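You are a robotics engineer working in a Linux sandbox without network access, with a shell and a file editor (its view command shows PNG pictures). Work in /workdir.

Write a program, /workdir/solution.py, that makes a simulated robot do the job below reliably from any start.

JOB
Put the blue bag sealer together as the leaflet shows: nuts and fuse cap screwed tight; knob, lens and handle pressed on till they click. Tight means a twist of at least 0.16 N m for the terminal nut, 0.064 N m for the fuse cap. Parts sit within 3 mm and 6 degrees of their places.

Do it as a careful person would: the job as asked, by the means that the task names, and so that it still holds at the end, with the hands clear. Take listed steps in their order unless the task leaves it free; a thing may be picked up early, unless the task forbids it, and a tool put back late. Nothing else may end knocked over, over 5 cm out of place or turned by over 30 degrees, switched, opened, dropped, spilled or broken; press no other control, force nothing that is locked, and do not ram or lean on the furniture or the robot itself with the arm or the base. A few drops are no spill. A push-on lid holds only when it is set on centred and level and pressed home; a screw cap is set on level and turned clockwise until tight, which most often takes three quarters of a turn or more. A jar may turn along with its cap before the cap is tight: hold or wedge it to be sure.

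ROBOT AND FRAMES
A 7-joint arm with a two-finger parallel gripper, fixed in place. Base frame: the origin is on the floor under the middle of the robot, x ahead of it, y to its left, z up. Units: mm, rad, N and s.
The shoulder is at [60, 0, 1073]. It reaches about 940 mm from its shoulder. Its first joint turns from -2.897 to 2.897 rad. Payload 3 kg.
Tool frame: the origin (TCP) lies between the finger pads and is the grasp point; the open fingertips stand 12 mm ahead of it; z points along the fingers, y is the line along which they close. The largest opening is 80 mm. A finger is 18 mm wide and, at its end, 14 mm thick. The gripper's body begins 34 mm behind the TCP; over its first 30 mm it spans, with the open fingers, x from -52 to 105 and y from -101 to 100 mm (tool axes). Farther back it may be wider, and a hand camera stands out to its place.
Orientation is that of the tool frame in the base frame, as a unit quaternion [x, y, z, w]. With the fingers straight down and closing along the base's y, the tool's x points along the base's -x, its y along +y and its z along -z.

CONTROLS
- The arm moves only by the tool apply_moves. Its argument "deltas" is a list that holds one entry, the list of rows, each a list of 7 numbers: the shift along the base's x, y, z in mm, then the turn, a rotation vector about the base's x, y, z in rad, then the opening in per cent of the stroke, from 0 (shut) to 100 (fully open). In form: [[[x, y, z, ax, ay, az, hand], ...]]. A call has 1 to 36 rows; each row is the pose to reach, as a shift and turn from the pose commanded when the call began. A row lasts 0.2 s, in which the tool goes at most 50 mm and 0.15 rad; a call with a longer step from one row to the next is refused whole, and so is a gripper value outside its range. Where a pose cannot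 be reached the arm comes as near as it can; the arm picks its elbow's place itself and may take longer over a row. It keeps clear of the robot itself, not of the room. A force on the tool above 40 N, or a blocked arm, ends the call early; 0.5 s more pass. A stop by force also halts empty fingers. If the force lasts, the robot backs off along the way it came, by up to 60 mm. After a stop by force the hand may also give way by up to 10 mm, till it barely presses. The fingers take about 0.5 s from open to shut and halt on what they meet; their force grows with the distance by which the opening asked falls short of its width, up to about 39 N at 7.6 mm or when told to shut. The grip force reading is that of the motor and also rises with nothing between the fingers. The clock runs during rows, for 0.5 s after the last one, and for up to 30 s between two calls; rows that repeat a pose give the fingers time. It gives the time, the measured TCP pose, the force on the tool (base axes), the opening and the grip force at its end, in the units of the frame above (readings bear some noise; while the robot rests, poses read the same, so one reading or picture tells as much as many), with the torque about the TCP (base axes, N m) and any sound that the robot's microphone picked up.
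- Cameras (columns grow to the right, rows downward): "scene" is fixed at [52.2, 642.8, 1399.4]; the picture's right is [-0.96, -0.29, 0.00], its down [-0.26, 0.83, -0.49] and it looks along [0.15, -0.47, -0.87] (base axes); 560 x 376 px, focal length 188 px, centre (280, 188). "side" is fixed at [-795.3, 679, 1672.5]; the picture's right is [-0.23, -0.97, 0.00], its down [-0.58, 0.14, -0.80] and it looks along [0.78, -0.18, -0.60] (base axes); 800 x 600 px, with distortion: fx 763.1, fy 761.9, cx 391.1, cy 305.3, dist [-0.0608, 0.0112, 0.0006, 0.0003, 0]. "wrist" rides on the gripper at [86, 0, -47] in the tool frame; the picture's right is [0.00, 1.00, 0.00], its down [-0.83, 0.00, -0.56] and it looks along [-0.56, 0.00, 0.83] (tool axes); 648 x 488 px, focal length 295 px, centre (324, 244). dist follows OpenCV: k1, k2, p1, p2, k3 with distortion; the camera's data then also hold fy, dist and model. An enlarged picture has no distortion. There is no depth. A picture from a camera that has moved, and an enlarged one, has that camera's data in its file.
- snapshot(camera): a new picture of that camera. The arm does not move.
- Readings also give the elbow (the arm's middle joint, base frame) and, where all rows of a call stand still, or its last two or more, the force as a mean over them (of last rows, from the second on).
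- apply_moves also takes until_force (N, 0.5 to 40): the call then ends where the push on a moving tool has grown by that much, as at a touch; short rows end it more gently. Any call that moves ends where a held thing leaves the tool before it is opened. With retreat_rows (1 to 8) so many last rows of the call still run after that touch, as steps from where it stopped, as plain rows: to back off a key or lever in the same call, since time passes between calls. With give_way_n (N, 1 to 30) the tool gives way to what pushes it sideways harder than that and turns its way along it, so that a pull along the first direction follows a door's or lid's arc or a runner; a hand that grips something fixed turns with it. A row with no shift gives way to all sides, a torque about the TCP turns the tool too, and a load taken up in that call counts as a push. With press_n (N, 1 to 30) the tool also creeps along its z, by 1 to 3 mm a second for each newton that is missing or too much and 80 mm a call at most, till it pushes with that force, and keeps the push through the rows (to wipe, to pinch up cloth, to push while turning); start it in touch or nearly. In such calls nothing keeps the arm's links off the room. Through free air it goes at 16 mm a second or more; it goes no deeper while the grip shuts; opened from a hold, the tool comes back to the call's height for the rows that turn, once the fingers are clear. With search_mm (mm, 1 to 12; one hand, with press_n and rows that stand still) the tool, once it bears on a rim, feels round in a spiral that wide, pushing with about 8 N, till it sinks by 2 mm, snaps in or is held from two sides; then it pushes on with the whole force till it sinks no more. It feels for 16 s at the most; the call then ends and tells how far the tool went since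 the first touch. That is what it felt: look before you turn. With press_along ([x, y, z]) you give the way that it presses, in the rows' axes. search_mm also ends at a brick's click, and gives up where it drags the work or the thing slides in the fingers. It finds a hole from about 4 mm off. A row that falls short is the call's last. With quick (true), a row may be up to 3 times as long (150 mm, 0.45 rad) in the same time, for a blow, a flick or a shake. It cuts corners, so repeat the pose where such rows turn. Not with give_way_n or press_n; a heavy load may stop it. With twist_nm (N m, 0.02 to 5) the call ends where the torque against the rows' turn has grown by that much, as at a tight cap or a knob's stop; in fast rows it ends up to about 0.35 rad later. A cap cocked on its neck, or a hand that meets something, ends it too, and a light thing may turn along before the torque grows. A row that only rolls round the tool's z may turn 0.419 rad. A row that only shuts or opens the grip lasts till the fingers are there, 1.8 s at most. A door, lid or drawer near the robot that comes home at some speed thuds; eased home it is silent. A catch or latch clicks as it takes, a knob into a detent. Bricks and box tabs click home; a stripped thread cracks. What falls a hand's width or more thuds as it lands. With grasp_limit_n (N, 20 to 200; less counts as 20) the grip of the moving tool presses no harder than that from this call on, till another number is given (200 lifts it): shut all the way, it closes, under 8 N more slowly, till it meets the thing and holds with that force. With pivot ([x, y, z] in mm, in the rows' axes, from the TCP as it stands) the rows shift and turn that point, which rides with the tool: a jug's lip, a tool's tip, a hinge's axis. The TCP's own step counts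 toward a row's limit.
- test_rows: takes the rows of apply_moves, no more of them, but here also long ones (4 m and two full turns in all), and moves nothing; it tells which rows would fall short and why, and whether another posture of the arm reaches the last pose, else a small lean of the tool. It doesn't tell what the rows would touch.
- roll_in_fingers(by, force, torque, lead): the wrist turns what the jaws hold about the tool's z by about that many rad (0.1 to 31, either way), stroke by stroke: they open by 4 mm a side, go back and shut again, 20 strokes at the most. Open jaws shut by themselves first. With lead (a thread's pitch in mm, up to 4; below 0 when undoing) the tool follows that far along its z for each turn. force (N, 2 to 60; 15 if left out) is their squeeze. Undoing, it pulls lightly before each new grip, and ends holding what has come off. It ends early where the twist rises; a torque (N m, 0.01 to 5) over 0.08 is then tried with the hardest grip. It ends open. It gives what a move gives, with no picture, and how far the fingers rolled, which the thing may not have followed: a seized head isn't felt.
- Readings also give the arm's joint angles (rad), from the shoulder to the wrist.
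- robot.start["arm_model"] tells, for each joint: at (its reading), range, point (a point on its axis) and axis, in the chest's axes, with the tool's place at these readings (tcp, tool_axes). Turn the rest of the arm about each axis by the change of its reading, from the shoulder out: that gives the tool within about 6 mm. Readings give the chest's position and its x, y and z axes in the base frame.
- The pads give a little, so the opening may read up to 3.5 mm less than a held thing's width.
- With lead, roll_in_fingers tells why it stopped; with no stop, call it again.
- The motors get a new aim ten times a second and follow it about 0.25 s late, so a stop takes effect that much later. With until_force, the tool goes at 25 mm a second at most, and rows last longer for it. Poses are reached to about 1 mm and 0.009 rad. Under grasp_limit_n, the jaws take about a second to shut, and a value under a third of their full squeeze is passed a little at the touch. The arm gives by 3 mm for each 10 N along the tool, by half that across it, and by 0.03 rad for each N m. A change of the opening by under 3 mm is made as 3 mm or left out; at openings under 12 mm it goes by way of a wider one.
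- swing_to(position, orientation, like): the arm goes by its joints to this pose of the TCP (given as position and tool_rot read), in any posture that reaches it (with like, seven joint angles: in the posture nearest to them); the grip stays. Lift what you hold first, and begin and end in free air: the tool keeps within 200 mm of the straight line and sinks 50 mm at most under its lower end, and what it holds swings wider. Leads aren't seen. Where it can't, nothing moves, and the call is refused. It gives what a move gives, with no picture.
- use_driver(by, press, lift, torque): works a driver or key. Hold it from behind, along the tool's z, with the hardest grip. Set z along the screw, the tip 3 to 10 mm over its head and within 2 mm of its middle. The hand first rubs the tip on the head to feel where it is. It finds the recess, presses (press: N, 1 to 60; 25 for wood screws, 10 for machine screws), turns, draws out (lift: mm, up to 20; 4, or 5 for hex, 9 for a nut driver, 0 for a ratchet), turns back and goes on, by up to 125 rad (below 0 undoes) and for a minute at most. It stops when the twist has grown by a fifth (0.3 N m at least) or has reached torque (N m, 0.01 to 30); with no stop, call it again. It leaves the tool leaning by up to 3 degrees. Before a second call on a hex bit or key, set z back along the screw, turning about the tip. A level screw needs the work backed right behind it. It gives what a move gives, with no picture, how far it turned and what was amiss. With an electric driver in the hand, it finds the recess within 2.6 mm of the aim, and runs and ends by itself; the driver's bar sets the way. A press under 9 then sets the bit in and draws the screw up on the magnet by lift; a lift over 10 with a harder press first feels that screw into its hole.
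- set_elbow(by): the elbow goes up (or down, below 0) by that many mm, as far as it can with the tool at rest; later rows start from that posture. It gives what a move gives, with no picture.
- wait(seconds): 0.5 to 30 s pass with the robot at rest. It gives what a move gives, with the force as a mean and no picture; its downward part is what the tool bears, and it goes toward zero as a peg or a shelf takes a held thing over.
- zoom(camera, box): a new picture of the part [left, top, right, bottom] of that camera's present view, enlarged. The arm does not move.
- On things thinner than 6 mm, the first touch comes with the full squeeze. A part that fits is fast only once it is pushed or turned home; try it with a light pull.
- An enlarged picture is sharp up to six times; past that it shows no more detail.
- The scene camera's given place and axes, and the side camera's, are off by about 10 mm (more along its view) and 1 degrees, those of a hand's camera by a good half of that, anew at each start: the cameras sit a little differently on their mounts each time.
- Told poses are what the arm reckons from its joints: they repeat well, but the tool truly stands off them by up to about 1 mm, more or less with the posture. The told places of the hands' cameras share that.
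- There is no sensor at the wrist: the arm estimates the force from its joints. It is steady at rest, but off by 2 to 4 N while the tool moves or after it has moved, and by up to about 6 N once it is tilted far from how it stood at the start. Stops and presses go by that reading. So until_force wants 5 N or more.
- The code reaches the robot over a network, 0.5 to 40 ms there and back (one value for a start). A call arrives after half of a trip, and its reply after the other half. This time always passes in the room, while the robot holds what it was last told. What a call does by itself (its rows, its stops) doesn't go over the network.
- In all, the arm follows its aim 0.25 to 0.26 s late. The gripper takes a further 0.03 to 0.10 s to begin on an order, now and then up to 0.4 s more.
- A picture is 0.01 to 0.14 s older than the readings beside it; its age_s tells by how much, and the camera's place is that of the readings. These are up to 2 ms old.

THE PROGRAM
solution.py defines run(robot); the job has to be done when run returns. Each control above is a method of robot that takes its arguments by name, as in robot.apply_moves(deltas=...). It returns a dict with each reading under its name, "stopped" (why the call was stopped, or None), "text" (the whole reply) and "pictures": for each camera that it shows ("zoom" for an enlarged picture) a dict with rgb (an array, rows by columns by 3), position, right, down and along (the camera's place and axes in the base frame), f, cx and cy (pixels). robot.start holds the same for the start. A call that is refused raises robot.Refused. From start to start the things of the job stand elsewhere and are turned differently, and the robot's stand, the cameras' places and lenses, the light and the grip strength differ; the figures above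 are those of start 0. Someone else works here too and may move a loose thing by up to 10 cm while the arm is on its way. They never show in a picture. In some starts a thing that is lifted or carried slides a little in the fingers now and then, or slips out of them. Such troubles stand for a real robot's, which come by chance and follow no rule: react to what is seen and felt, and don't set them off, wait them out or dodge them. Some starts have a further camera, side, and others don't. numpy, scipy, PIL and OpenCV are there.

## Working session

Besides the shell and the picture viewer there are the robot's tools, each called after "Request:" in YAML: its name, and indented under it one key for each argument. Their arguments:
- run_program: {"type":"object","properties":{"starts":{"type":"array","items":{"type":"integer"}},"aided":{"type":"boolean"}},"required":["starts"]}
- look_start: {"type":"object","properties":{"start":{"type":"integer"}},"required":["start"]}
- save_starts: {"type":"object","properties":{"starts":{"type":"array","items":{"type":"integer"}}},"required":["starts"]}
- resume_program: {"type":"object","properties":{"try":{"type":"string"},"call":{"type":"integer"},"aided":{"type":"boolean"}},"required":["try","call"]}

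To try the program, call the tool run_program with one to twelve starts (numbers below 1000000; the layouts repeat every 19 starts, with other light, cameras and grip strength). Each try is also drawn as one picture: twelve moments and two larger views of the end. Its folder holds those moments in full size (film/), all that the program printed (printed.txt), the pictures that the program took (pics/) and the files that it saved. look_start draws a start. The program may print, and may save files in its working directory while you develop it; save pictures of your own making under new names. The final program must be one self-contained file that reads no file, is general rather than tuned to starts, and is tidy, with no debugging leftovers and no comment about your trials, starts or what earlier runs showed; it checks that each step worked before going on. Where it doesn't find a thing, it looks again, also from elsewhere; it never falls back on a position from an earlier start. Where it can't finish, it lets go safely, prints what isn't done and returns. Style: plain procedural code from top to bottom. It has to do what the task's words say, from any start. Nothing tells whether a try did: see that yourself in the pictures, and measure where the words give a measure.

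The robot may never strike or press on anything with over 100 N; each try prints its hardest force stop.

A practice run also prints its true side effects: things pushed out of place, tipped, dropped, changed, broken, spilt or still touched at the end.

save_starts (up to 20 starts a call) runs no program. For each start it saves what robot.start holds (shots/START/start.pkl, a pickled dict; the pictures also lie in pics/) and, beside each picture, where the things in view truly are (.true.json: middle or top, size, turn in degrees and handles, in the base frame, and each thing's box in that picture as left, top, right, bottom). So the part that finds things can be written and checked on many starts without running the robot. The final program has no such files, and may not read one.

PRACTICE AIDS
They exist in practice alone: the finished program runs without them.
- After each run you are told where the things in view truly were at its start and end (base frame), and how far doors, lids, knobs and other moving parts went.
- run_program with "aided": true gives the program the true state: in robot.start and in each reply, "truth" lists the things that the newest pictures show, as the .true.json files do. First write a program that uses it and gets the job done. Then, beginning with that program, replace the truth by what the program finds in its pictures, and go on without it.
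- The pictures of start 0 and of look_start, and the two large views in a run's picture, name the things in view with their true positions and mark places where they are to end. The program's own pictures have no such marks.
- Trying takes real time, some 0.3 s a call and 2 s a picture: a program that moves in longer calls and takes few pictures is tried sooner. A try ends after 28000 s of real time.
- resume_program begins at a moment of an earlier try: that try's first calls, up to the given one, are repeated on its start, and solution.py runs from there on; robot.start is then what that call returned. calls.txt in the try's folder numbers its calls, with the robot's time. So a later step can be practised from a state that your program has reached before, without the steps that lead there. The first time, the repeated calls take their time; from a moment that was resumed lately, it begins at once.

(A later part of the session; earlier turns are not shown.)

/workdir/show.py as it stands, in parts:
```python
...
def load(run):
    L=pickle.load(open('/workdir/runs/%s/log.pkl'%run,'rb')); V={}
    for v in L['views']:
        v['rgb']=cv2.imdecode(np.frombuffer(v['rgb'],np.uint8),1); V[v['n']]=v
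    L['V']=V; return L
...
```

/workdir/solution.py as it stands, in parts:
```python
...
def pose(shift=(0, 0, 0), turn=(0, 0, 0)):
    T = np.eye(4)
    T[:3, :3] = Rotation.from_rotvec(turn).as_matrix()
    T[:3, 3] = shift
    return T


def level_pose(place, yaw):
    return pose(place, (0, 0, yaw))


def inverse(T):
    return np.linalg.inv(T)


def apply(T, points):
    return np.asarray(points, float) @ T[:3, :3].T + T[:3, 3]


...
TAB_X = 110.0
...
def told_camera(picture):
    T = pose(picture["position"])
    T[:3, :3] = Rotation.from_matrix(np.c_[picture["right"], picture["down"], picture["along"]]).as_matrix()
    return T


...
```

Request:
run_program:
  starts: [182,183,184,185,186,187,188,189,190,191,192,193]

```text
start 182: the program ran to its end; ended at 1218 s after 511 calls; force stops 0; side effects: none; picture: runs/047_start182/film.png
truly, at the start (base frame, mm): blue sealer case middle [388.0, 399.0, 757.0], turned -41.0 degrees; insulating bar middle [65.0, 555.0, 718.0], turned -38.0 degrees; heating element middle [91.0, 588.0, 715.0], turned -38.0 degrees; clamp rail middle [145.0, 657.0, 718.0], turned -38.0 degrees; clamp rail middle [170.0, 688.0, 718.0], turned -38.0 degrees; strip cover middle [118.0, 622.0, 719.0], turned -38.0 degrees; ceramic fuse middle [559.0, 67.0, 722.0], turned -44.0 degrees; blue pressure arm middle [319.0, 302.0, 724.0], turned -42.0 degrees; hinge pin middle [647.0, 155.0, 720.0], turned -44.0 degrees; terminal nut middle [535.0, 203.0, 712.0], turned -83.0 degrees; terminal nut middle [509.0, 109.0, 712.0], turned -44.0 degrees; fuse cap middle [552.0, 127.0, 719.0], turned 29.0 degrees; timer knob middle [573.0, 169.0, 714.0], turned -125.0 degrees; lamp lens middle [621.0, 89.0,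 713.0], turned -67.0 degrees; arm handle middle [579.0, 233.0, 716.0], turned -44.0 degrees; knob tray middle [566.0, 159.0, 712.0], turned -44.0 degrees
truly, at the end (base frame, mm): blue sealer case middle [385.0, 399.0, 757.0], turned -42.0 degrees; insulating bar middle [420.0, 385.0, 766.0], turned -41.0 degrees; heating element middle [419.0, 386.0, 771.0], turned -42.0 degrees; clamp rail middle [434.0, 402.0, 766.0], turned -42.0 degrees; clamp rail middle [405.0, 369.0, 766.0], turned -42.0 degrees; strip cover middle [419.0, 385.0, 768.0], turned -42.0 degrees; ceramic fuse middle [317.0, 413.0, 778.0], turned -73.0 degrees; blue pressure arm middle [394.0, 408.0, 795.0], turned -42.0 degrees; hinge pin middle [288.0, 498.0, 797.0], turned -41.0 degrees; terminal nut middle [502.0, 312.0, 778.0], turned -139.0 degrees; terminal nut middle [337.0, 458.0, 778.0], turned -100.0 degrees; fuse cap middle [317.0, 413.0, 784.0], turned -2.0 degrees; timer knob middle [387.0, 349.0, 773.0], turned -156.0 degrees; lamp lens middle [447.0, 296.0, 771.0], turned -159.0 degrees; arm handle middle [476.0, 335.0, 817.0], turned -41.0 degrees; bag sealer leaflet middle [700.0, 389.0, 841.0], turned -45.0 degrees
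The sealer is put together.

start 183: the program ran to its end; ended at 1296 s after 522 calls; force stops 0; side effects: none; picture: runs/047_start183/film.png
truly, at the start (base frame, mm): blue sealer case middle [483.0, 497.0, 757.0], turned -48.0 degrees; insulating bar middle [132.0, 641.0, 718.0], turned -47.0 degrees; heating element middle [162.0, 669.0, 715.0], turned -47.0 degrees; clamp rail middle [227.0, 729.0, 718.0], turned -47.0 degrees; clamp rail middle [256.0, 756.0, 718.0], turned -47.0 degrees; strip cover middle [194.0, 699.0, 719.0], turned -47.0 degrees; ceramic fuse middle [654.0, 127.0, 722.0], turned -47.0 degrees; blue pressure arm middle [416.0, 407.0, 724.0], turned 137.0 degrees; hinge pin middle [746.0, 211.0, 720.0], turned -47.0 degrees; terminal nut middle [675.0, 214.0, 712.0], turned 4.0 degrees; terminal nut middle [593.0, 222.0, 712.0], turned -37.0 degrees; fuse cap middle [709.0, 137.0, 719.0], turned 141.0 degrees; timer knob middle [602.0, 281.0, 714.0], turned 78.0 degrees; lamp lens middle [674.0, 100.0, 713.0], turned 122.0 degrees; arm handle middle [682.0, 291.0, 716.0], turned -47.0 degrees; icing crumb middle [521.0, 747.0, 943.0], turned -45.0 degrees
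truly, at the end (base frame, mm): blue sealer case middle [479.0, 495.0, 757.0], turned -48.0 degrees; insulating bar middle [512.0, 476.0, 766.0], turned -49.0 degrees; heating element middle [512.0, 476.0, 771.0], turned -48.0 degrees; clamp rail middle [495.0, 462.0, 766.0], turned -49.0 degrees; clamp rail middle [527.0, 491.0, 766.0], turned -48.0 degrees; strip cover middle [511.0, 476.0, 768.0], turned -49.0 degrees; blue pressure arm middle [488.0, 503.0, 795.0], turned -48.0 degrees; hinge pin middle [394.0, 604.0, 797.0], turned -48.0 degrees; terminal nut middle [438.0, 559.0, 778.0], turned -54.0 degrees; terminal nut middle [585.0, 395.0, 778.0], turned -96.0 degrees; fuse cap middle [412.0, 516.0, 784.0], turned 50.0 degrees; timer knob middle [476.0, 445.0, 773.0], turned -12.0 degrees; lamp lens middle [529.0, 385.0, 771.0], turned 34.0 degrees; arm handle middle [561.0, 421.0, 817.0], turned -49.0 degrees; bag sealer leaflet middle [771.0, 459.0, 841.0], turned -45.0 degrees; icing crumb middle [560.0, 723.0, 942.0], turned -45.0 degrees
The sealer is put together.

start 184: the program ran to its end; ended at 1258 s after 524 calls; force stops 0; side effects: none; picture: runs/047_start184/film.png
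truly, at the start (base frame, mm): blue sealer case middle [417.0, 418.0, 757.0], turned -43.0 degrees; insulating bar middle [70.0, 543.0, 718.0], turned -48.0 degrees; heating element middle [102.0, 571.0, 715.0], turned -48.0 degrees; clamp rail middle [167.0, 630.0, 718.0], turned -48.0 degrees; clamp rail middle [197.0, 656.0, 718.0], turned -48.0 degrees; strip cover middle [135.0, 600.0, 719.0], turned -48.0 degrees; ceramic fuse middle [579.0, 50.0, 722.0], turned -50.0 degrees; blue pressure arm middle [347.0, 319.0, 724.0], turned 126.0 degrees; hinge pin middle [674.0, 130.0, 720.0], turned -50.0 degrees; terminal nut middle [494.0, 142.0, 712.0], turned -50.0 degrees; terminal nut middle [513.0, 104.0, 712.0], turned 91.0 degrees; fuse cap middle [562.0, 166.0, 719.0], turned -20.0 degrees; timer knob middle [605.0, 129.0, 714.0], turned -74.0 degrees; lamp lens middle [627.0, 68.0, 713.0], turned -135.0 degrees; arm handle middle [614.0, 213.0, 716.0], turned -50.0 degrees; icing crumb middle [489.0, 652.0, 942.0], turned -45.0 degrees
truly, at the end (base frame, mm): blue sealer case middle [416.0, 417.0, 757.0], turned -43.0 degrees; insulating bar middle [450.0, 403.0, 766.0], turned -43.0 degrees; heating element middle [450.0, 403.0, 771.0], turned -43.0 degrees; clamp rail middle [436.0, 386.0, 766.0], turned -43.0 degrees; clamp rail middle [465.0, 418.0, 766.0], turned -43.0 degrees; strip cover middle [450.0, 402.0, 768.0], turned -43.0 degrees; blue pressure arm middle [425.0, 427.0, 795.0], turned -43.0 degrees; hinge pin middle [322.0, 519.0, 797.0], turned -42.0 degrees; terminal nut middle [531.0, 327.0, 778.0], turned -107.0 degrees; terminal nut middle [370.0, 477.0, 778.0], turned 49.0 degrees; fuse cap middle [348.0, 432.0, 784.0], turned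 -51.0 degrees; timer knob middle [417.0, 367.0, 773.0], turned -70.0 degrees; lamp lens middle [476.0, 313.0, 771.0], turned 165.0 degrees; arm handle middle [506.0, 352.0, 817.0], turned -44.0 degrees; bag sealer leaflet middle [711.0, 394.0, 841.0], turned -43.0 degrees; icing crumb middle [489.0, 652.0, 942.0], turned -45.0 degrees
The sealer is put together.

start 185: the program ran to its end; ended at 1262 s after 512 calls; force stops 0; side effects: none; picture: runs/047_start185/film.png
truly, at the start (base frame, mm): blue sealer case middle [499.0, 491.0, 757.0], turned -46.0 degrees; insulating bar middle [142.0, 664.0, 718.0], turned -45.0 degrees; heating element middle [172.0, 694.0, 715.0], turned -45.0 degrees; clamp rail middle [235.0, 756.0, 718.0], turned -45.0 degrees; clamp rail middle [263.0, 784.0, 718.0], turned -45.0 degrees; strip cover middle [203.0, 725.0, 719.0], turned -45.0 degrees; ceramic fuse middle [705.0, 162.0, 722.0], turned -42.0 degrees; blue pressure arm middle [398.0, 423.0, 724.0], turned -39.0 degrees; hinge pin middle [788.0, 254.0, 720.0], turned -42.0 degrees; terminal nut middle [588.0, 233.0, 712.0], turned 63.0 degrees; terminal nut middle [711.0, 251.0, 712.0], turned -96.0 degrees; fuse cap middle [620.0, 263.0, 719.0], turned 22.0 degrees; timer knob middle [659.0, 300.0, 714.0], turned -27.0 degrees; lamp lens middle [658.0, 160.0, 713.0], turned 11.0 degrees; arm handle middle [717.0, 328.0, 716.0], turned -42.0 degrees
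truly, at the end (base frame, mm): blue sealer case middle [498.0, 490.0, 757.0], turned -46.0 degrees; insulating bar middle [531.0, 473.0, 766.0], turned -46.0 degrees; heating element middle [531.0, 474.0, 771.0], turned -46.0 degrees; clamp rail middle [515.0, 458.0, 766.0], turned -46.0 degrees; clamp rail middle [547.0, 488.0, 766.0], turned -46.0 degrees; strip cover middle [530.0, 473.0, 768.0], turned -46.0 degrees; blue pressure arm middle [507.0, 499.0, 795.0], turned -46.0 degrees; hinge pin middle [409.0, 597.0, 797.0], turned -46.0 degrees; terminal nut middle [607.0, 394.0, 778.0], turned 15.0 degrees; terminal nut middle [455.0, 553.0, 778.0], turned -157.0 degrees; fuse cap middle [431.0, 509.0, 784.0], turned -37.0 degrees; timer knob middle [496.0, 440.0, 773.0], turned -88.0 degrees; lamp lens middle [552.0, 383.0, 771.0], turned 9.0 degrees; arm handle middle [583.0, 419.0, 817.0], turned -47.0 degrees; bag sealer leaflet middle [826.0, 503.0, 841.0], turned -46.0 degrees; knob tray middle [707.0, 254.0, 712.0], turned -42.0 degrees
The sealer is put together.

start 186: the program ran to its end; ended at 1281 s after 531 calls; force stops 0; side effects: none; picture: runs/047_start186/film.png
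truly, at the start (base frame, mm): blue sealer case middle [393.0, 467.0, 757.0], turned -51.0 degrees; insulating bar middle [61.0, 637.0, 718.0], turned -48.0 degrees; heating element middle [93.0, 665.0, 715.0], turned -48.0 degrees; clamp rail middle [158.0, 723.0, 718.0], turned -48.0 degrees; clamp rail middle [188.0, 750.0, 718.0], turned -48.0 degrees; strip cover middle [126.0, 694.0, 719.0], turned -48.0 degrees; ceramic fuse middle [610.0, 112.0, 722.0], turned -37.0 degrees; blue pressure arm middle [278.0, 401.0, 724.0], turned -41.0 degrees; hinge pin middle [686.0, 211.0, 720.0], turned -37.0 degrees; terminal nut middle [529.0, 245.0, 712.0], turned 105.0 degrees; terminal nut middle [649.0, 161.0, 712.0], turned 136.0 degrees; fuse cap middle [600.0, 334.0, 719.0], turned 48.0 degrees; timer knob middle [570.0, 191.0, 714.0], turned 141.0 degrees; lamp lens middle [601.0, 143.0, 713.0], turned 61.0 degrees; arm handle middle [638.0, 253.0, 716.0], turned -41.0 degrees; knob tray middle [605.0, 204.0, 712.0], turned -37.0 degrees
truly, at the end (base frame, mm): blue sealer case middle [391.0, 465.0, 757.0], turned -51.0 degrees; insulating bar middle [423.0, 446.0, 766.0], turned -51.0 degrees; heating element middle [423.0, 445.0, 771.0], turned -51.0 degrees; clamp rail middle [406.0, 432.0, 766.0], turned -51.0 degrees; clamp rail middle [440.0, 460.0, 766.0], turned -51.0 degrees; strip cover middle [423.0, 445.0, 768.0], turned -51.0 degrees; blue pressure arm middle [401.0, 473.0, 795.0], turned -51.0 degrees; hinge pin middle [311.0, 578.0, 797.0], turned -50.0 degrees; terminal nut middle [493.0, 361.0, 778.0], turned 47.0 degrees; terminal nut middle [353.0, 531.0, 778.0], turned 81.0 degrees; fuse cap middle [325.0, 489.0, 784.0], turned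 48.0 degrees; timer knob middle [386.0, 416.0, 773.0], turned 111.0 degrees; lamp lens middle [436.0, 354.0, 771.0], turned 33.0 degrees; arm handle middle [470.0, 387.0, 817.0], turned -51.0 degrees; bag sealer leaflet middle [712.0, 469.0, 841.0], turned -46.0 degrees; knob tray middle [605.0, 204.0, 712.0], turned -37.0 degrees
The sealer is put together.

start 187: the program ran to its end; ended at 1241 s after 525 calls; force stops 0; side effects: none; picture: runs/047_start187/film.png
truly, at the start (base frame, mm): blue sealer case middle [736.0, 37.0, 757.0], turned -91.0 degrees; insulating bar middle [589.0, 418.0, 718.0], turned -97.0 degrees; heating element middle [631.0, 413.0, 715.0], turned -97.0 degrees; clamp rail middle [718.0, 403.0, 718.0], turned -97.0 degrees; clamp rail middle [757.0, 398.0, 718.0], turned -97.0 degrees; strip cover middle [674.0, 408.0, 719.0], turned -97.0 degrees; ceramic fuse middle [608.0, -339.0, 722.0], turned -87.0 degrees; blue pressure arm middle [589.0, 73.0, 724.0], turned -92.0 degrees; hinge pin middle [733.0, -333.0, 720.0], turned -87.0 degrees; terminal nut middle [649.0, -291.0, 712.0], turned 20.0 degrees; terminal nut middle [623.0, -159.0, 708.0], turned -157.0 degrees; fuse cap middle [673.0, -230.0, 719.0], turned 6.0 degrees; timer knob middle [745.0, -290.0, 714.0], turned -177.0 degrees; lamp lens middle [579.0, -299.0, 713.0], turned 123.0 degrees; arm handle middle [735.0, -230.0, 716.0], turned -87.0 degrees
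truly, at the end (base frame, mm): blue sealer case middle [734.0, 36.0, 757.0], turned -92.0 degrees; insulating bar middle [745.0, 1.0, 766.0], turned -92.0 degrees; heating element middle [745.0, 1.0, 771.0], turned -92.0 degrees; clamp rail middle [767.0, -1.0, 766.0], turned -92.0 degrees; clamp rail middle [723.0, 1.0, 766.0], turned -92.0 degrees; strip cover middle [744.0, 1.0, 768.0], turned -92.0 degrees; ceramic fuse middle [700.0, 97.0, 778.0], turned -106.0 degrees; blue pressure arm middle [747.0, 35.0, 795.0], turned -92.0 degrees; hinge pin middle [748.0, 173.0, 797.0], turned -92.0 degrees; terminal nut middle [748.0, 111.0, 778.0], turned -42.0 degrees; terminal nut middle [742.0, -109.0, 778.0], turned 168.0 degrees; fuse cap middle [700.0, 97.0, 784.0], turned -24.0 degrees; timer knob middle [697.0, 2.0, 773.0], turned 108.0 degrees; lamp lens middle [694.0, -78.0, 771.0], turned 123.0 degrees; arm handle middle [743.0, -75.0, 817.0], turned -92.0 degrees; bag sealer leaflet middle [937.0, -180.0, 841.0], turned -91.0 degrees
The sealer is put together.

start 188: the program ran to its end; ended at 1512 s after 632 calls; force stops 0; side effects: none; picture: runs/047_start188/film.png
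truly, at the start (base frame, mm): blue sealer case middle [529.0, 317.0, 757.0], turned -46.0 degrees; insulating bar middle [141.0, 471.0, 718.0], turned -50.0 degrees; heating element middle [174.0, 498.0, 715.0], turned -50.0 degrees; clamp rail middle [241.0, 555.0, 718.0], turned -50.0 degrees; clamp rail middle [272.0, 580.0, 718.0], turned -50.0 degrees; strip cover middle [207.0, 526.0, 719.0], turned -50.0 degrees; ceramic fuse middle [682.0, -39.0, 722.0], turned -45.0 degrees; blue pressure arm middle [405.0, 238.0, 724.0], turned -37.0 degrees; hinge pin middle [771.0, 49.0, 720.0], turned -45.0 degrees; terminal nut middle [590.0, 46.0, 712.0], turned -45.0 degrees; terminal nut middle [657.0, -57.0, 712.0], turned -68.0 degrees; fuse cap middle [608.0, 99.0, 719.0], turned 63.0 degrees; timer knob middle [677.0, 48.0, 714.0], turned -45.0 degrees; lamp lens middle [839.0, 42.0, 709.0], turned 127.0 degrees; arm handle middle [718.0, 107.0, 716.0], turned -94.0 degrees; icing crumb middle [556.0, 570.0, 943.0], turned -45.0 degrees
truly, at the end (base frame, mm): blue sealer case middle [532.0, 316.0, 757.0], turned -45.0 degrees; insulating bar middle [565.0, 300.0, 766.0], turned -45.0 degrees; heating element middle [565.0, 300.0, 771.0], turned -45.0 degrees; clamp rail middle [550.0, 284.0, 766.0], turned -46.0 degrees; clamp rail middle [580.0, 314.0, 766.0], turned -45.0 degrees; strip cover middle [565.0, 299.0, 768.0], turned -45.0 degrees; blue pressure arm middle [541.0, 324.0, 795.0], turned -45.0 degrees; hinge pin middle [442.0, 420.0, 797.0], turned -45.0 degrees; terminal nut middle [642.0, 221.0, 778.0], turned -106.0 degrees; terminal nut middle [488.0, 378.0, 778.0], turned -98.0 degrees; fuse cap middle [464.0, 333.0, 784.0], turned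 -30.0 degrees; timer knob middle [530.0, 266.0, 773.0], turned -73.0 degrees; lamp lens middle [587.0, 208.0, 771.0], turned 98.0 degrees; arm handle middle [618.0, 246.0, 817.0], turned -46.0 degrees; bag sealer leaflet middle [806.0, 283.0, 841.0], turned -45.0 degrees; knob tray middle [690.0, 53.0, 712.0], turned -44.0 degrees
The sealer is put together.

start 189: the program ran to its end; ended at 1448 s after 578 calls; force stops 0; side effects: none; picture: runs/047_start189/film.png
truly, at the start (base frame, mm): blue sealer case middle [528.0, -160.0, 757.0], turned -89.0 degrees; insulating bar middle [383.0, 239.0, 718.0], turned -95.0 degrees; heating element middle [425.0, 235.0, 715.0], turned -95.0 degrees; clamp rail middle [512.0, 228.0, 718.0], turned -95.0 degrees; clamp rail middle [552.0, 225.0, 718.0], turned -95.0 degrees; strip cover middle [469.0, 232.0, 719.0], turned -95.0 degrees; ceramic fuse middle [393.0, -558.0, 722.0], turned -87.0 degrees; blue pressure arm middle [416.0, -112.0, 724.0], turned -96.0 degrees; hinge pin middle [517.0, -553.0, 720.0], turned -87.0 degrees; terminal nut middle [370.0, -488.0, 712.0], turned 54.0 degrees; terminal nut middle [450.0, -559.0, 712.0], turned 28.0 degrees; fuse cap middle [371.0, -427.0, 719.0], turned 164.0 degrees; timer knob middle [455.0, -501.0, 714.0], turned 130.0 degrees; lamp lens middle [360.0, -565.0, 713.0], turned -148.0 degrees; arm handle middle [520.0, -450.0, 716.0], turned -87.0 degrees; knob tray middle [460.0, -495.0, 712.0], turned -87.0 degrees
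truly, at the end (base frame, mm): blue sealer case middle [526.0, -158.0, 757.0], turned -89.0 degrees; insulating bar middle [538.0, -192.0, 766.0], turned -89.0 degrees; heating element middle [538.0, -192.0, 771.0], turned -89.0 degrees; clamp rail middle [517.0, -194.0, 766.0], turned -89.0 degrees; clamp rail middle [560.0, -192.0, 766.0], turned -89.0 degrees; strip cover middle [538.0, -193.0, 768.0], turned -89.0 degrees; ceramic fuse middle [488.0, -99.0, 778.0], turned -104.0 degrees; blue pressure arm middle [537.0, -158.0, 795.0], turned -89.0 degrees; hinge pin middle [533.0, -20.0, 797.0], turned -90.0 degrees; terminal nut middle [537.0, -83.0, 778.0], turned 11.0 degrees; terminal nut middle [540.0, -303.0, 778.0], turned -31.0 degrees; fuse cap middle [489.0, -99.0, 784.0], turned 137.0 degrees; timer knob middle [490.0, -194.0, 773.0], turned 101.0 degrees; lamp lens middle [492.0, -274.0, 771.0], turned -146.0 degrees; arm handle middle [539.0, -268.0, 817.0], turned -89.0 degrees; bag sealer leaflet middle [720.0, -370.0, 841.0], turned -90.0 degrees
The sealer is put together.

start 190: the program ran to its end; ended at 2311 s after 559 calls; force stops 0; side effects: none; picture: runs/047_start190/film.png
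truly, at the start (base frame, mm): blue sealer case middle [415.0, 491.0, 757.0], turned -47.0 degrees; insulating bar middle [45.0, 660.0, 718.0], turned -46.0 degrees; heating element middle [76.0, 689.0, 715.0], turned -46.0 degrees; clamp rail middle [139.0, 750.0, 718.0], turned -46.0 degrees; clamp rail middle [168.0, 778.0, 718.0], turned -46.0 degrees; strip cover middle [107.0, 720.0, 719.0], turned -46.0 degrees; ceramic fuse middle [584.0, 142.0, 722.0], turned -45.0 degrees; blue pressure arm middle [281.0, 419.0, 724.0], turned -58.0 degrees; hinge pin middle [672.0, 230.0, 720.0], turned -45.0 degrees; terminal nut middle [575.0, 210.0, 712.0], turned 85.0 degrees; terminal nut middle [544.0, 160.0, 712.0], turned -108.0 degrees; fuse cap middle [672.0, 279.0, 719.0], turned -53.0 degrees; timer knob middle [489.0, 176.0, 715.0], turned -154.0 degrees; lamp lens middle [502.0, 239.0, 713.0], turned 150.0 degrees; arm handle middle [605.0, 308.0, 716.0], turned -45.0 degrees; broken biscuit middle [471.0, 743.0, 944.0], turned -45.0 degrees
truly, at the end (base frame, mm): blue sealer case middle [415.0, 490.0, 757.0], turned -48.0 degrees; insulating bar middle [448.0, 473.0, 766.0], turned -48.0 degrees; heating element middle [448.0, 473.0, 771.0], turned -47.0 degrees; clamp rail middle [432.0, 457.0, 766.0], turned -48.0 degrees; clamp rail middle [464.0, 487.0, 766.0], turned -47.0 degrees; strip cover middle [449.0, 471.0, 768.0], turned -47.0 degrees; blue pressure arm middle [424.0, 498.0, 795.0], turned -47.0 degrees; hinge pin middle [328.0, 597.0, 797.0], turned -47.0 degrees; terminal nut middle [522.0, 391.0, 778.0], turned 25.0 degrees; terminal nut middle [373.0, 553.0, 778.0], turned -122.0 degrees; fuse cap middle [348.0, 510.0, 784.0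], turned -99.0 degrees; timer knob middle [412.0, 440.0, 773.0], turned 126.0 degrees; lamp lens middle [466.0, 381.0, 771.0], turned 116.0 degrees; arm handle middle [499.0, 417.0, 817.0], turned -47.0 degrees; bag sealer leaflet middle [718.0, 464.0, 841.0], turned -41.0 degrees; knob tray middle [594.0, 230.0, 712.0], turned -48.0 degrees
The sealer is put together.

start 191: the program ran to its end; ended at 1280 s after 547 calls; force stops 0; side effects: none; picture: runs/047_start191/film.png
truly, at the start (base frame, mm): blue sealer case middle [519.0, 445.0, 757.0], turned -45.0 degrees; insulating bar middle [171.0, 577.0, 718.0], turned -49.0 degrees; heating element middle [203.0, 604.0, 715.0], turned -49.0 degrees; clamp rail middle [269.0, 662.0, 718.0], turned -49.0 degrees; clamp rail middle [299.0, 688.0, 718.0], turned -49.0 degrees; strip cover middle [236.0, 633.0, 719.0], turned -49.0 degrees; ceramic fuse middle [681.0, 91.0, 722.0], turned -42.0 degrees; blue pressure arm middle [429.0, 342.0, 724.0], turned -48.0 degrees; hinge pin middle [765.0, 183.0, 720.0], turned -42.0 degrees; terminal nut middle [712.0, 103.0, 712.0], turned 72.0 degrees; terminal nut middle [652.0, 107.0, 712.0], turned 161.0 degrees; fuse cap middle [633.0, 230.0, 719.0], turned 14.0 degrees; timer knob middle [671.0, 178.0, 714.0], turned -42.0 degrees; lamp lens middle [821.0, 164.0, 709.0], turned 154.0 degrees; arm handle middle [694.0, 258.0, 716.0], turned -42.0 degrees; knob tray middle [683.0, 183.0, 712.0], turned -42.0 degrees
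truly, at the end (base frame, mm): blue sealer case middle [517.0, 443.0, 757.0], turned -45.0 degrees; insulating bar middle [551.0, 427.0, 766.0], turned -45.0 degrees; heating element middle [550.0, 428.0, 771.0], turned -45.0 degrees; clamp rail middle [535.0, 411.0, 766.0], turned -45.0 degrees; clamp rail middle [566.0, 443.0, 766.0], turned -45.0 degrees; strip cover middle [551.0, 428.0, 768.0], turned -45.0 degrees; blue pressure arm middle [526.0, 452.0, 795.0], turned -45.0 degrees; hinge pin middle [426.0, 547.0, 797.0], turned -44.0 degrees; terminal nut middle [472.0, 505.0, 778.0], turned -28.0 degrees; terminal nut middle [628.0, 350.0, 778.0], turned 45.0 degrees; fuse cap middle [449.0, 460.0, 784.0], turned -31.0 degrees; timer knob middle [516.0, 393.0, 773.0], turned -71.0 degrees; lamp lens middle [573.0, 337.0, 771.0], turned 66.0 degrees; arm handle middle [604.0, 374.0, 817.0], turned -45.0 degrees; bag sealer leaflet middle [810.0, 426.0, 841.0], turned -43.0 degrees; knob tray middle [683.0, 183.0, 712.0], turned -42.0 degrees
The sealer is put together.

start 192: the program ran to its end; ended at 1343 s after 562 calls; force stops 0; side effects: none; picture: runs/047_start192/film.png
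truly, at the start (base frame, mm): blue sealer case middle [486.0, 357.0, 757.0], turned -44.0 degrees; insulating bar middle [127.0, 502.0, 718.0], turned -49.0 degrees; heating element middle [158.0, 529.0, 715.0], turned -49.0 degrees; clamp rail middle [224.0, 588.0, 718.0], turned -49.0 degrees; clamp rail middle [254.0, 614.0, 718.0], turned -49.0 degrees; strip cover middle [191.0, 559.0, 719.0], turned -49.0 degrees; ceramic fuse middle [665.0, -17.0, 722.0], turned -45.0 degrees; blue pressure arm middle [407.0, 260.0, 724.0], turned -54.0 degrees; hinge pin middle [753.0, 71.0, 720.0], turned -45.0 degrees; terminal nut middle [714.0, 105.0, 712.0], turned 157.0 degrees; terminal nut middle [639.0, 10.0, 712.0], turned -9.0 degrees; fuse cap middle [686.0, -39.0, 719.0], turned 148.0 degrees; timer knob middle [676.0, 62.0, 714.0], turned 13.0 degrees; lamp lens middle [628.0, 90.0, 713.0], turned 53.0 degrees; arm handle middle [673.0, 175.0, 716.0], turned -132.0 degrees; knob tray middle [672.0, 75.0, 712.0], turned -45.0 degrees
truly, at the end (base frame, mm): blue sealer case middle [485.0, 356.0, 757.0], turned -44.0 degrees; insulating bar middle [518.0, 340.0, 766.0], turned -44.0 degrees; heating element middle [518.0, 340.0, 771.0], turned -44.0 degrees; clamp rail middle [503.0, 325.0, 766.0], turned -44.0 degrees; clamp rail middle [534.0, 355.0, 766.0], turned -44.0 degrees; strip cover middle [517.0, 340.0, 768.0], turned -44.0 degrees; blue pressure arm middle [493.0, 365.0, 795.0], turned -44.0 degrees; hinge pin middle [392.0, 459.0, 797.0], turned -44.0 degrees; terminal nut middle [597.0, 263.0, 778.0], turned 91.0 degrees; terminal nut middle [439.0, 416.0, 778.0], turned -89.0 degrees; fuse cap middle [417.0, 371.0, 784.0], turned 58.0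 degrees; timer knob middle [485.0, 305.0, 773.0], turned -17.0 degrees; lamp lens middle [543.0, 250.0, 771.0], turned 23.0 degrees; arm handle middle [572.0, 288.0, 817.0], turned -44.0 degrees; bag sealer leaflet middle [779.0, 324.0, 841.0], turned -43.0 degrees; icing crumb middle [561.0, 581.0, 942.0], turned -44.0 degrees
The sealer is put together.

start 193: the program ran to its end; ended at 1244 s after 527 calls; force stops 0; side effects: none; picture: runs/047_start193/film.png
truly, at the start (base frame, mm): blue sealer case middle [489.0, 492.0, 757.0], turned -46.0 degrees; insulating bar middle [129.0, 640.0, 718.0], turned -44.0 degrees; heating element middle [158.0, 670.0, 715.0], turned -44.0 degrees; clamp rail middle [219.0, 733.0, 718.0], turned -44.0 degrees; clamp rail middle [247.0, 762.0, 718.0], turned -44.0 degrees; strip cover middle [189.0, 702.0, 719.0], turned -44.0 degrees; ceramic fuse middle [650.0, 142.0, 722.0], turned -46.0 degrees; blue pressure arm middle [360.0, 430.0, 724.0], turned -52.0 degrees; hinge pin middle [740.0, 228.0, 720.0], turned -46.0 degrees; terminal nut middle [560.0, 229.0, 712.0], turned -46.0 degrees; terminal nut middle [690.0, 183.0, 712.0], turned -23.0 degrees; fuse cap middle [602.0, 300.0, 719.0], turned 146.0 degrees; timer knob middle [640.0, 212.0, 714.0], turned 114.0 degrees; lamp lens middle [503.0, 243.0, 709.0], turned -147.0 degrees; arm handle middle [675.0, 307.0, 716.0], turned -46.0 degrees; strip tray middle [187.0, 700.0, 708.0], turned -44.0 degrees
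truly, at the end (base frame, mm): blue sealer case middle [487.0, 492.0, 757.0], turned -46.0 degrees; insulating bar middle [520.0, 476.0, 766.0], turned -46.0 degrees; heating element middle [520.0, 475.0, 771.0], turned -46.0 degrees; clamp rail middle [504.0, 460.0, 766.0], turned -46.0 degrees; clamp rail middle [535.0, 491.0, 766.0], turned -46.0 degrees; strip cover middle [520.0, 477.0, 768.0], turned -46.0 degrees; blue pressure arm middle [495.0, 501.0, 795.0], turned -46.0 degrees; hinge pin middle [397.0, 598.0, 797.0], turned -45.0 degrees; terminal nut middle [596.0, 396.0, 778.0], turned -105.0 degrees; terminal nut middle [443.0, 554.0, 778.0], turned -82.0 degrees; fuse cap middle [419.0, 510.0, 784.0], turned 56.0 degrees; timer knob middle [485.0, 442.0, 773.0], turned 81.0 degrees; lamp lens middle [541.0, 384.0, 771.0], turned 122.0 degrees; arm handle middle [572.0, 422.0, 817.0], turned -46.0 degrees; bag sealer leaflet middle [777.0, 456.0, 841.0], turned -46.0 degrees; knob tray middle [659.0, 234.0, 712.0], turned -46.0 degrees
The sealer is put together.
```

```bash
cd /workdir && cat > /tmp/chk.py <<'E'
import numpy as np
np.set_printoptions(suppress=True,linewidth=200,precision=1)
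# case, bar, element, rail, rail, cover, arm, pin, nut, nut, cap, knob, lens, handle (x, y at the end)
R={182:"385 399 420 385 419 386 434 402 405 369 419 385 394 408 288 498 502 312 337 458 317 413 387 349 447 296 476 335",
183:"479 495 512 476 512 476 495 462 527 491 511 476 488 503 394 604 438 559 585 395 412 516 476 445 529 385 561 421",
184:"416 417 450 403 450 403 436 386 465 418 450 402 425 427 322 519 531 327 370 477 348 432 417 367 476 313 506 352",
185:"498 490 531 473 531 474 515 458 547 488 530 473 507 499 409 597 607 394 455 553 431 509 496 440 552 383 583 419",
186:"391 465 423 446 423 445 406 432 440 460 423 445 401 473 311 578 493 361 353 531 325 489 386 416 436 354 470 387",
187:"734 36 745 1 745 1 767 -1 723 1 744 1 747 35 748 173 748 111 742 -109 700 97 697 2 694 -78 743 -75",
188:"532 316 565 300 565 300 550 284 580 314 565 299 541 324 442 420 642 221 488 378 464 333 530 266 587 208 618 246",
189:"526 -158 538 -192 538 -192 517 -194 560 -192 538 -193 537 -158 533 -20 537 -83 540 -303 489 -99 490 -194 492 -274 539 -268",
190:"415 490 448 473 448 473 432 457 464 487 449 471 424 498 328 597 522 391 373 553 348 510 412 440 466 381 499 417",
191:"517 443 551 427 550 428 535 411 566 443 551 428 526 452 426 547 472 505 628 350 449 460 516 393 573 337 604 374",
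192:"485 356 518 340 518 340 503 325 534 355 517 340 493 365 392 459 597 263 439 416 417 371 485 305 543 250 572 288",
193:"487 492 520 476 520 475 504 460 535 491 520 477 495 501 397 598 596 396 443 554 419 510 485 442 541 384 572 422"}
exec(open('/workdir/solution.py').read())
names="bar element rail rail cover arm pin nut nut cap knob lens handle".split()
want={'bar':[(35,12)],'element':[(35,12)],'rail':[(35,33.5),(35,-9.5)],'cover':[(35,12)],'arm':[(0,12)],'pin':[(-138,9.8)],'nut':[(-75,12),(145,12)],'cap':[(-60,-36)],'knob':[(35,-36)],'lens':[(115,-36)],'handle':[(TAB_X,12)]}
for s,t in R.items():
    P=np.array(t.split(),float).reshape(-1,2); n=P[8:10]; n=n[np.argsort(np.linalg.norm(n-P[7],axis=1))]
    A=np.vstack([P[0],n,P[10:13]]); B=np.array([(0,0),(-75,12),(145,12),(-60,-36),(35,-36),(115,-36)],float)
    U,_,V=np.linalg.svd((A-A.mean(0)).T@(B-B.mean(0))); L=(P[1:]-A.mean(0))@(U@V)+B.mean(0)
    e=[min(np.linalg.norm(l-w) for w in want[k]) for k,l in zip(names,L)]
    print(s,np.array(e),'max %.1f'%max(e))
E
./py /tmp/chk.py; for s in 188 189 191 192; do echo $s; cat runs/047_start$s/printed.txt | tail -3; grep -c snapshot runs/047_start$s/calls.txt; done; ls runs/047_start188/pics | head -5
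```

```text
182 [0.6 1.  1.  0.1 0.4 0.8 0.9 0.5 0.3 0.8 0.5 0.2 0.7] max 1.0
183 [1.1 1.1 0.7 0.5 1.1 0.1 0.5 0.1 0.2 0.4 0.3 0.4 0.5] max 1.1
184 [0.8 0.8 0.7 0.2 0.2 1.1 0.5 0.4 0.4 0.2 0.4 0.5 1.4] max 1.4
185 [0.5 0.5 0.8 0.6 1.1 0.3 0.8 0.1 0.1 0.4 0.5 0.6 0.3] max 1.1
186 [0.3 1.1 0.4 0.7 1.1 0.5 0.3 0.4 0.2 0.3 0.5 0.5 1.2] max 1.2
187 [0.3 0.3 1.3 0.6 0.9 1.3 0.8 0.3 0.4 0.3 0.2 0.6 0.8] max 1.3
188 [0.7 0.7 0.5 0.4 0.3 0.7 1.2 0.2 0.3 0.4 0.7 0.6 0.6] max 1.2
189 [1.2 1.2 0.6 0.8 0.5 0.9 0.6 0.3 0.2 0.2 0.5 0.4 0.6] max 1.2
190 [0.9 0.9 0.8 0.7 2.  0.2 1.6 0.3 0.4 0.2 0.2 0.2 0.9] max 2.0
191 [1.  0.8 1.  0.9 1.2 0.8 0.6 0.3 0.3 0.2 0.3 0.2 0.8] max 1.2
192 [0.5 0.5 0.8 0.7 1.4 1.  0.8 0.6 0.3 0.4 0.2 0.5 0.5] max 1.4
193 [1.  0.4 0.2 1.  1.9 0.8 0.8 0.1 0.2 0.1 0.3 0.3 0.8] max 1.9
188
The sealer is put together.
172
189
The sealer is put together.
153
191
The sealer is put together.
149
192
The sealer is put together.
142
000_scene.json
000_scene.png
000_side.json
000_side.png
000_wrist.json
```

View /workdir/runs/047_start188/film.png

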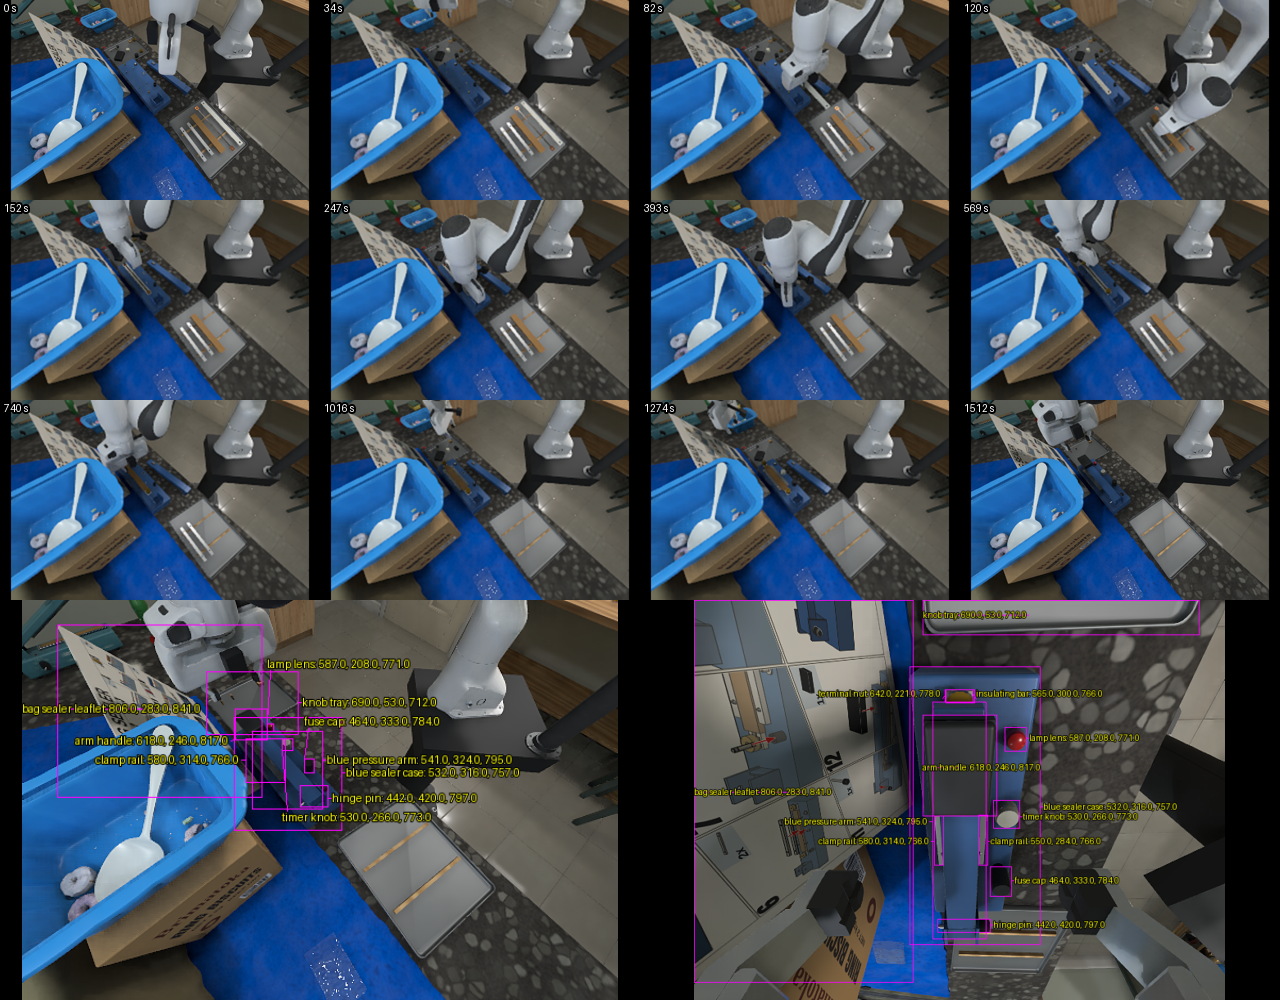

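```bash
cd /workdir && ls runs/047_start188/pics | sed -n 7,12p; cat runs/047_start188/pics/002_wrist.json 2>/dev/null | head -c 600; cat > /tmp/seq.py <<'E'
import json,glob,sys,numpy as np,os
exec(open('/workdir/solution.py').read())
C={182:(388,399,-41),183:(483,497,-48),184:(417,418,-43),185:(499,491,-46),186:(393,467,-51),187:(736,37,-91),188:(529,317,-46),189:(528,-160,-89),190:(415,491,-47),191:(519,445,-45),192:(486,357,-44),193:(489,492,-46)}
for s in map(int,sys.argv[1:]):
    F=level_pose((*C[s][:2],702),np.radians(C[s][2])); out=[]
    fs=sorted(glob.glob('runs/047_start%d/pics/*_wrist.json'%s)); M=None
    for f in fs:
        J=json.load(open(f)); T=told_camera(J); p=apply(inverse(F)@T,inverse(pose((85.7,0,-47.7))@np.array([[0,-.827,-.562,0],[1,0,0,0],[0,-.562,.827,0],[0,0,0,1]]))[:3,3])
        out.append('%s:%d,%d,%d'%(os.path.basename(f)[:3],*p))
    print(s,' '.join(out))
E
./py /tmp/seq.py 188 189
```

```text
002_wrist.json
002_wrist.png
004_wrist.json
004_wrist.png
007_wrist.json
007_wrist.png
{"position": [257.5, 218.0, 1089.5], "right": [-0.7429, 0.6695, 0.0005], "down": [0.5512, 0.6112, 0.568], "along": [0.3799, 0.4222, -0.823], "f": 294.6, "cx": 324.0, "cy": 244.0, "age_s": 0.124}188 000:-133,-40,295 002:-123,-178,340 004:7,-192,341 007:-319,-116,202 009:-340,-92,205 011:-116,4,243 014:-19,-153,190 017:33,-113,202 019:123,37,243 022:330,-107,196 024:340,-94,185 027:-351,-173,163 029:-350,-171,74 035:-350,-172,57 045:64,13,124 047:64,14,101 049:64,14,100 052:64,14,100 055:64,13,77 062:65,14,164 065:-348,-130,156 067:-346,-131,66 073:-347,-130,49 082:65,12,115 084:64,14,93 086:64,14,92 090:64,13,81 096:65,14,167 098:358,-165,153 100:358,-166,63 106:358,-165,41 114:-74,11,113 117:-74,13,99 119:-73,12,99 121:-74,13,99 124:-74,12,91 128:-73,12,89 133:-74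,12,86 138:-74,12,85 154:-75,11,86 171:-74,12,134 173:237,-142,154 175:237,-141,64 180:237,-142,39 185:145,14,104 187:146,14,98 190:145,14,90 194:145,13,88 199:145,14,87 204:146,13,84 219:146,15,84 235:147,14,135 238:-344,-86,157 240:-343,-86,68 245:-345,-86,48 252:67,14,117 254:66,15,85 256:66,15,84 258:67,14,84 260:66,15,85 262:66,14,72 268:67,15,162 270:-339,-2,163 272:-338,-1,73 277:-339,-2,52 285:67,36,122 288:66,37,92 291:66,38,87 293:66,35,86 295:66,37,93 297:66,37,92 299:66,36,85 305:66,37,165 307:-340,-42,163 309:-341,-42,74 314:-341,-41,52 321:67,-6,122 323:67,-7,93 325:68,-6,93 327:67,-7,92 329:68,-6,92 331:66,-6,85 337:67,-6,166 339:362,-134,169 341:362,-134,80 346:363,-135,58 353:-56,-35,121 355:-57,-35,114 357:-57,-34,92 362:-57,-35,142 364:211,-92,161 366:211,-91,72 368:247,-110,252 370:230,-178,239 372:193,-111,254 375:181,-116,127 377:189,-137,126 379:191,-111,127 381:295,-120,136 383:302,-141,134 385:303,-115,135 387:300,-125,155 389:300,-124,64 395:300,-124,42 406:306,-143,253 408:289,-213,239 410:252,-145,253 412:272,-128,134 414:278,-148,131 417:280,-123,133 419:279,-128,156 421:279,-128,66 426:278,-129,43 435:331,-66,161 437:330,-65,70 442:331,-65,54 449:-56,-34,125 451:-57,-34,118 454:-57,-34,93 458:-57,-35,89 472:-57,-34,91 489:-57,-34,141 491:296,-78,154 493:297,-78,64 498:297,-78,38 503:38,-32,99 505:38,-33,91 507:39,-32,92 510:38,-32,86 512:38,-33,91 515:38,-33,86 517:38,-32,90 519:39,-32,90 521:38,-32,91 524:38,-32,86 526:38,-34,91 529:37,-33,77 538:412,34,154 540:413,33,83 546:412,33,45 556:271,-125,154 558:272,-127,63 563:273,-126,39 567:118,-33,95 569:118,-33,89 572:117,-32,76 580:0,-138,165 582:0,-138,75 587:0,-137,76 590:34,-56,159 592:33,13,148 594:33,15,148 596:34,14,148 598:34,14,148 601:33,14,103 606:23,13,193 608:360,-41,154 610:360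,-41,63 615:361,-41,35 623:-134,-81,132 625:-134,-81,97 627:-134,-21,98 632:-134,-20,149 634:281,-7,156 636:281,-8,66 641:281,-8,45 645:111,15,146 647:112,15,135 649:112,15,137 651:112,15,123 663:112,15,168 671:112,15,168 678:112,15,168
189 000:238,-307,308 002:186,-327,341 004:117,-214,341 007:340,-91,187 009:323,-105,200 011:116,38,245 014:37,-107,203 016:-20,-145,193 019:-123,10,244 021:-348,-80,205 023:-319,-101,204 026:-371,-142,163 028:-371,-142,74 034:-371,-142,57 040:-374,-152,255 043:-385,-216,244 045:-412,-150,256 048:-394,-141,184 050:-389,-174,182 052:-392,-136,184 055:-366,-142,163 057:-366,-141,73 063:-367,-142,57 072:64,10,123 074:65,11,100 076:64,10,100 078:64,10,100 081:64,11,100 083:64,10,77 089:64,10,164 092:-366,-99,155 094:-367,-100,64 099:-366,-100,48 108:65,11,115 110:65,11,91 112:65,11,91 114:64,10,92 116:64,10,92 119:64,11,81 124:65,10,166 127:325,-164,154 129:325,-164,65 134:325,-164,39 141:-75,11,111 144:-75,11,98 147:-75,11,90 151:-74,11,89 156:-75,11,85 161:-75,10,84 176:-75,10,84 193:-75,10,134 196:397,-85,155 198:397,-86,63 203:397,-85,39 208:144,9,105 210:144,11,98 213:144,10,90 217:144,9,87 223:143,11,85 229:144,10,87 233:143,11,84 248:142,10,84 265:143,10,135 267:-362,-55,157 269:-362,-56,66 274:-363,-56,48 282:62,10,116 284:62,10,84 286:61,10,83 288:62,10,73 293:62,10,161 295:-354,26,164 297:-353,26,73 302:-355,26,52 311:63,33,121 313:65,32,91 315:63,32,91 317:63,32,91 319:64,31,91 321:64,31,83 327:63,31,165 329:-358,-12,162 331:-358,-12,73 337:-358,-13,52 344:63,-11,120 346:64,-12,93 348:64,-11,85 354:63,-12,166 356:395,-142,171 358:396,-142,81 363:396,-141,58 370:-61,-38,119 372:-61,-37,113 374:-61,-37,91 379:-62,-37,142 381:265,-162,161 383:264,-162,71 388:264,-162,47 393:-61,-37,125 395:-61,-38,119 399:-61,-37,93 403:-62,-37,90 417:-60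,-37,89 434:-61,-38,140 436:339,-79,153 438:339,-79,64 443:339,-79,39 448:33,-38,100 450:33,-38,91 453:32,-37,79 460:402,-172,154 462:401,-173,64 468:401,-172,38 473:112,-36,95 475:113,-36,89 477:113,-36,90 480:113,-36,81 495:-20,-116,165 497:-19,-116,78 503:-20,-115,78 508:-23,-124,255 510:-32,-187,244 512:-61,-122,255 514:-41,-101,206 516:-38,-140,200 518:-45,-97,206 521:-17,-98,170 523:-17,-99,81 528:-16,-98,126 536:18,-158,165 538:18,-163,76 543:18,-162,75 546:17,-61,155 548:17,8,149 550:17,8,149 552:17,8,149 554:17,8,149 557:17,9,104 563:17,9,191 565:393,-49,154 567:394,-49,64 572:394,-49,35 579:-139,-85,132 581:-139,-87,99 583:-139,-84,99 585:-139,-24,98 590:-139,-23,148 592:290,-14,157 594:290,-14,66 599:289,-13,45 603:108,9,147 605:108,9,136 609:107,10,123 621:108,9,167
```

```bash
cd /workdir && cmp solution.py keep_clean_0830.txt && echo same && wc -l solution.py && ls runs | tail -15 && cat runs/047_start189/printed.txt && cat runs/047_start188/printed.txt && ls runs/047_start189/pics | head -20
```

```text
same
2203 solution.py
046_start179
046_start180
046_start181
047_start182
047_start183
047_start184
047_start185
047_start186
047_start187
047_start188
047_start189
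047_start190
047_start191
047_start192
047_start193
The sealer is put together.
The sealer is put together.
000_scene.json
000_scene.png
000_side.json
000_side.png
000_wrist.json
000_wrist.png
002_wrist.json
002_wrist.png
004_wrist.json
004_wrist.png
007_wrist.json
007_wrist.png
009_wrist.json
009_wrist.png
011_wrist.json
011_wrist.png
014_wrist.json
014_wrist.png
016_wrist.json
016_wrist.png
```

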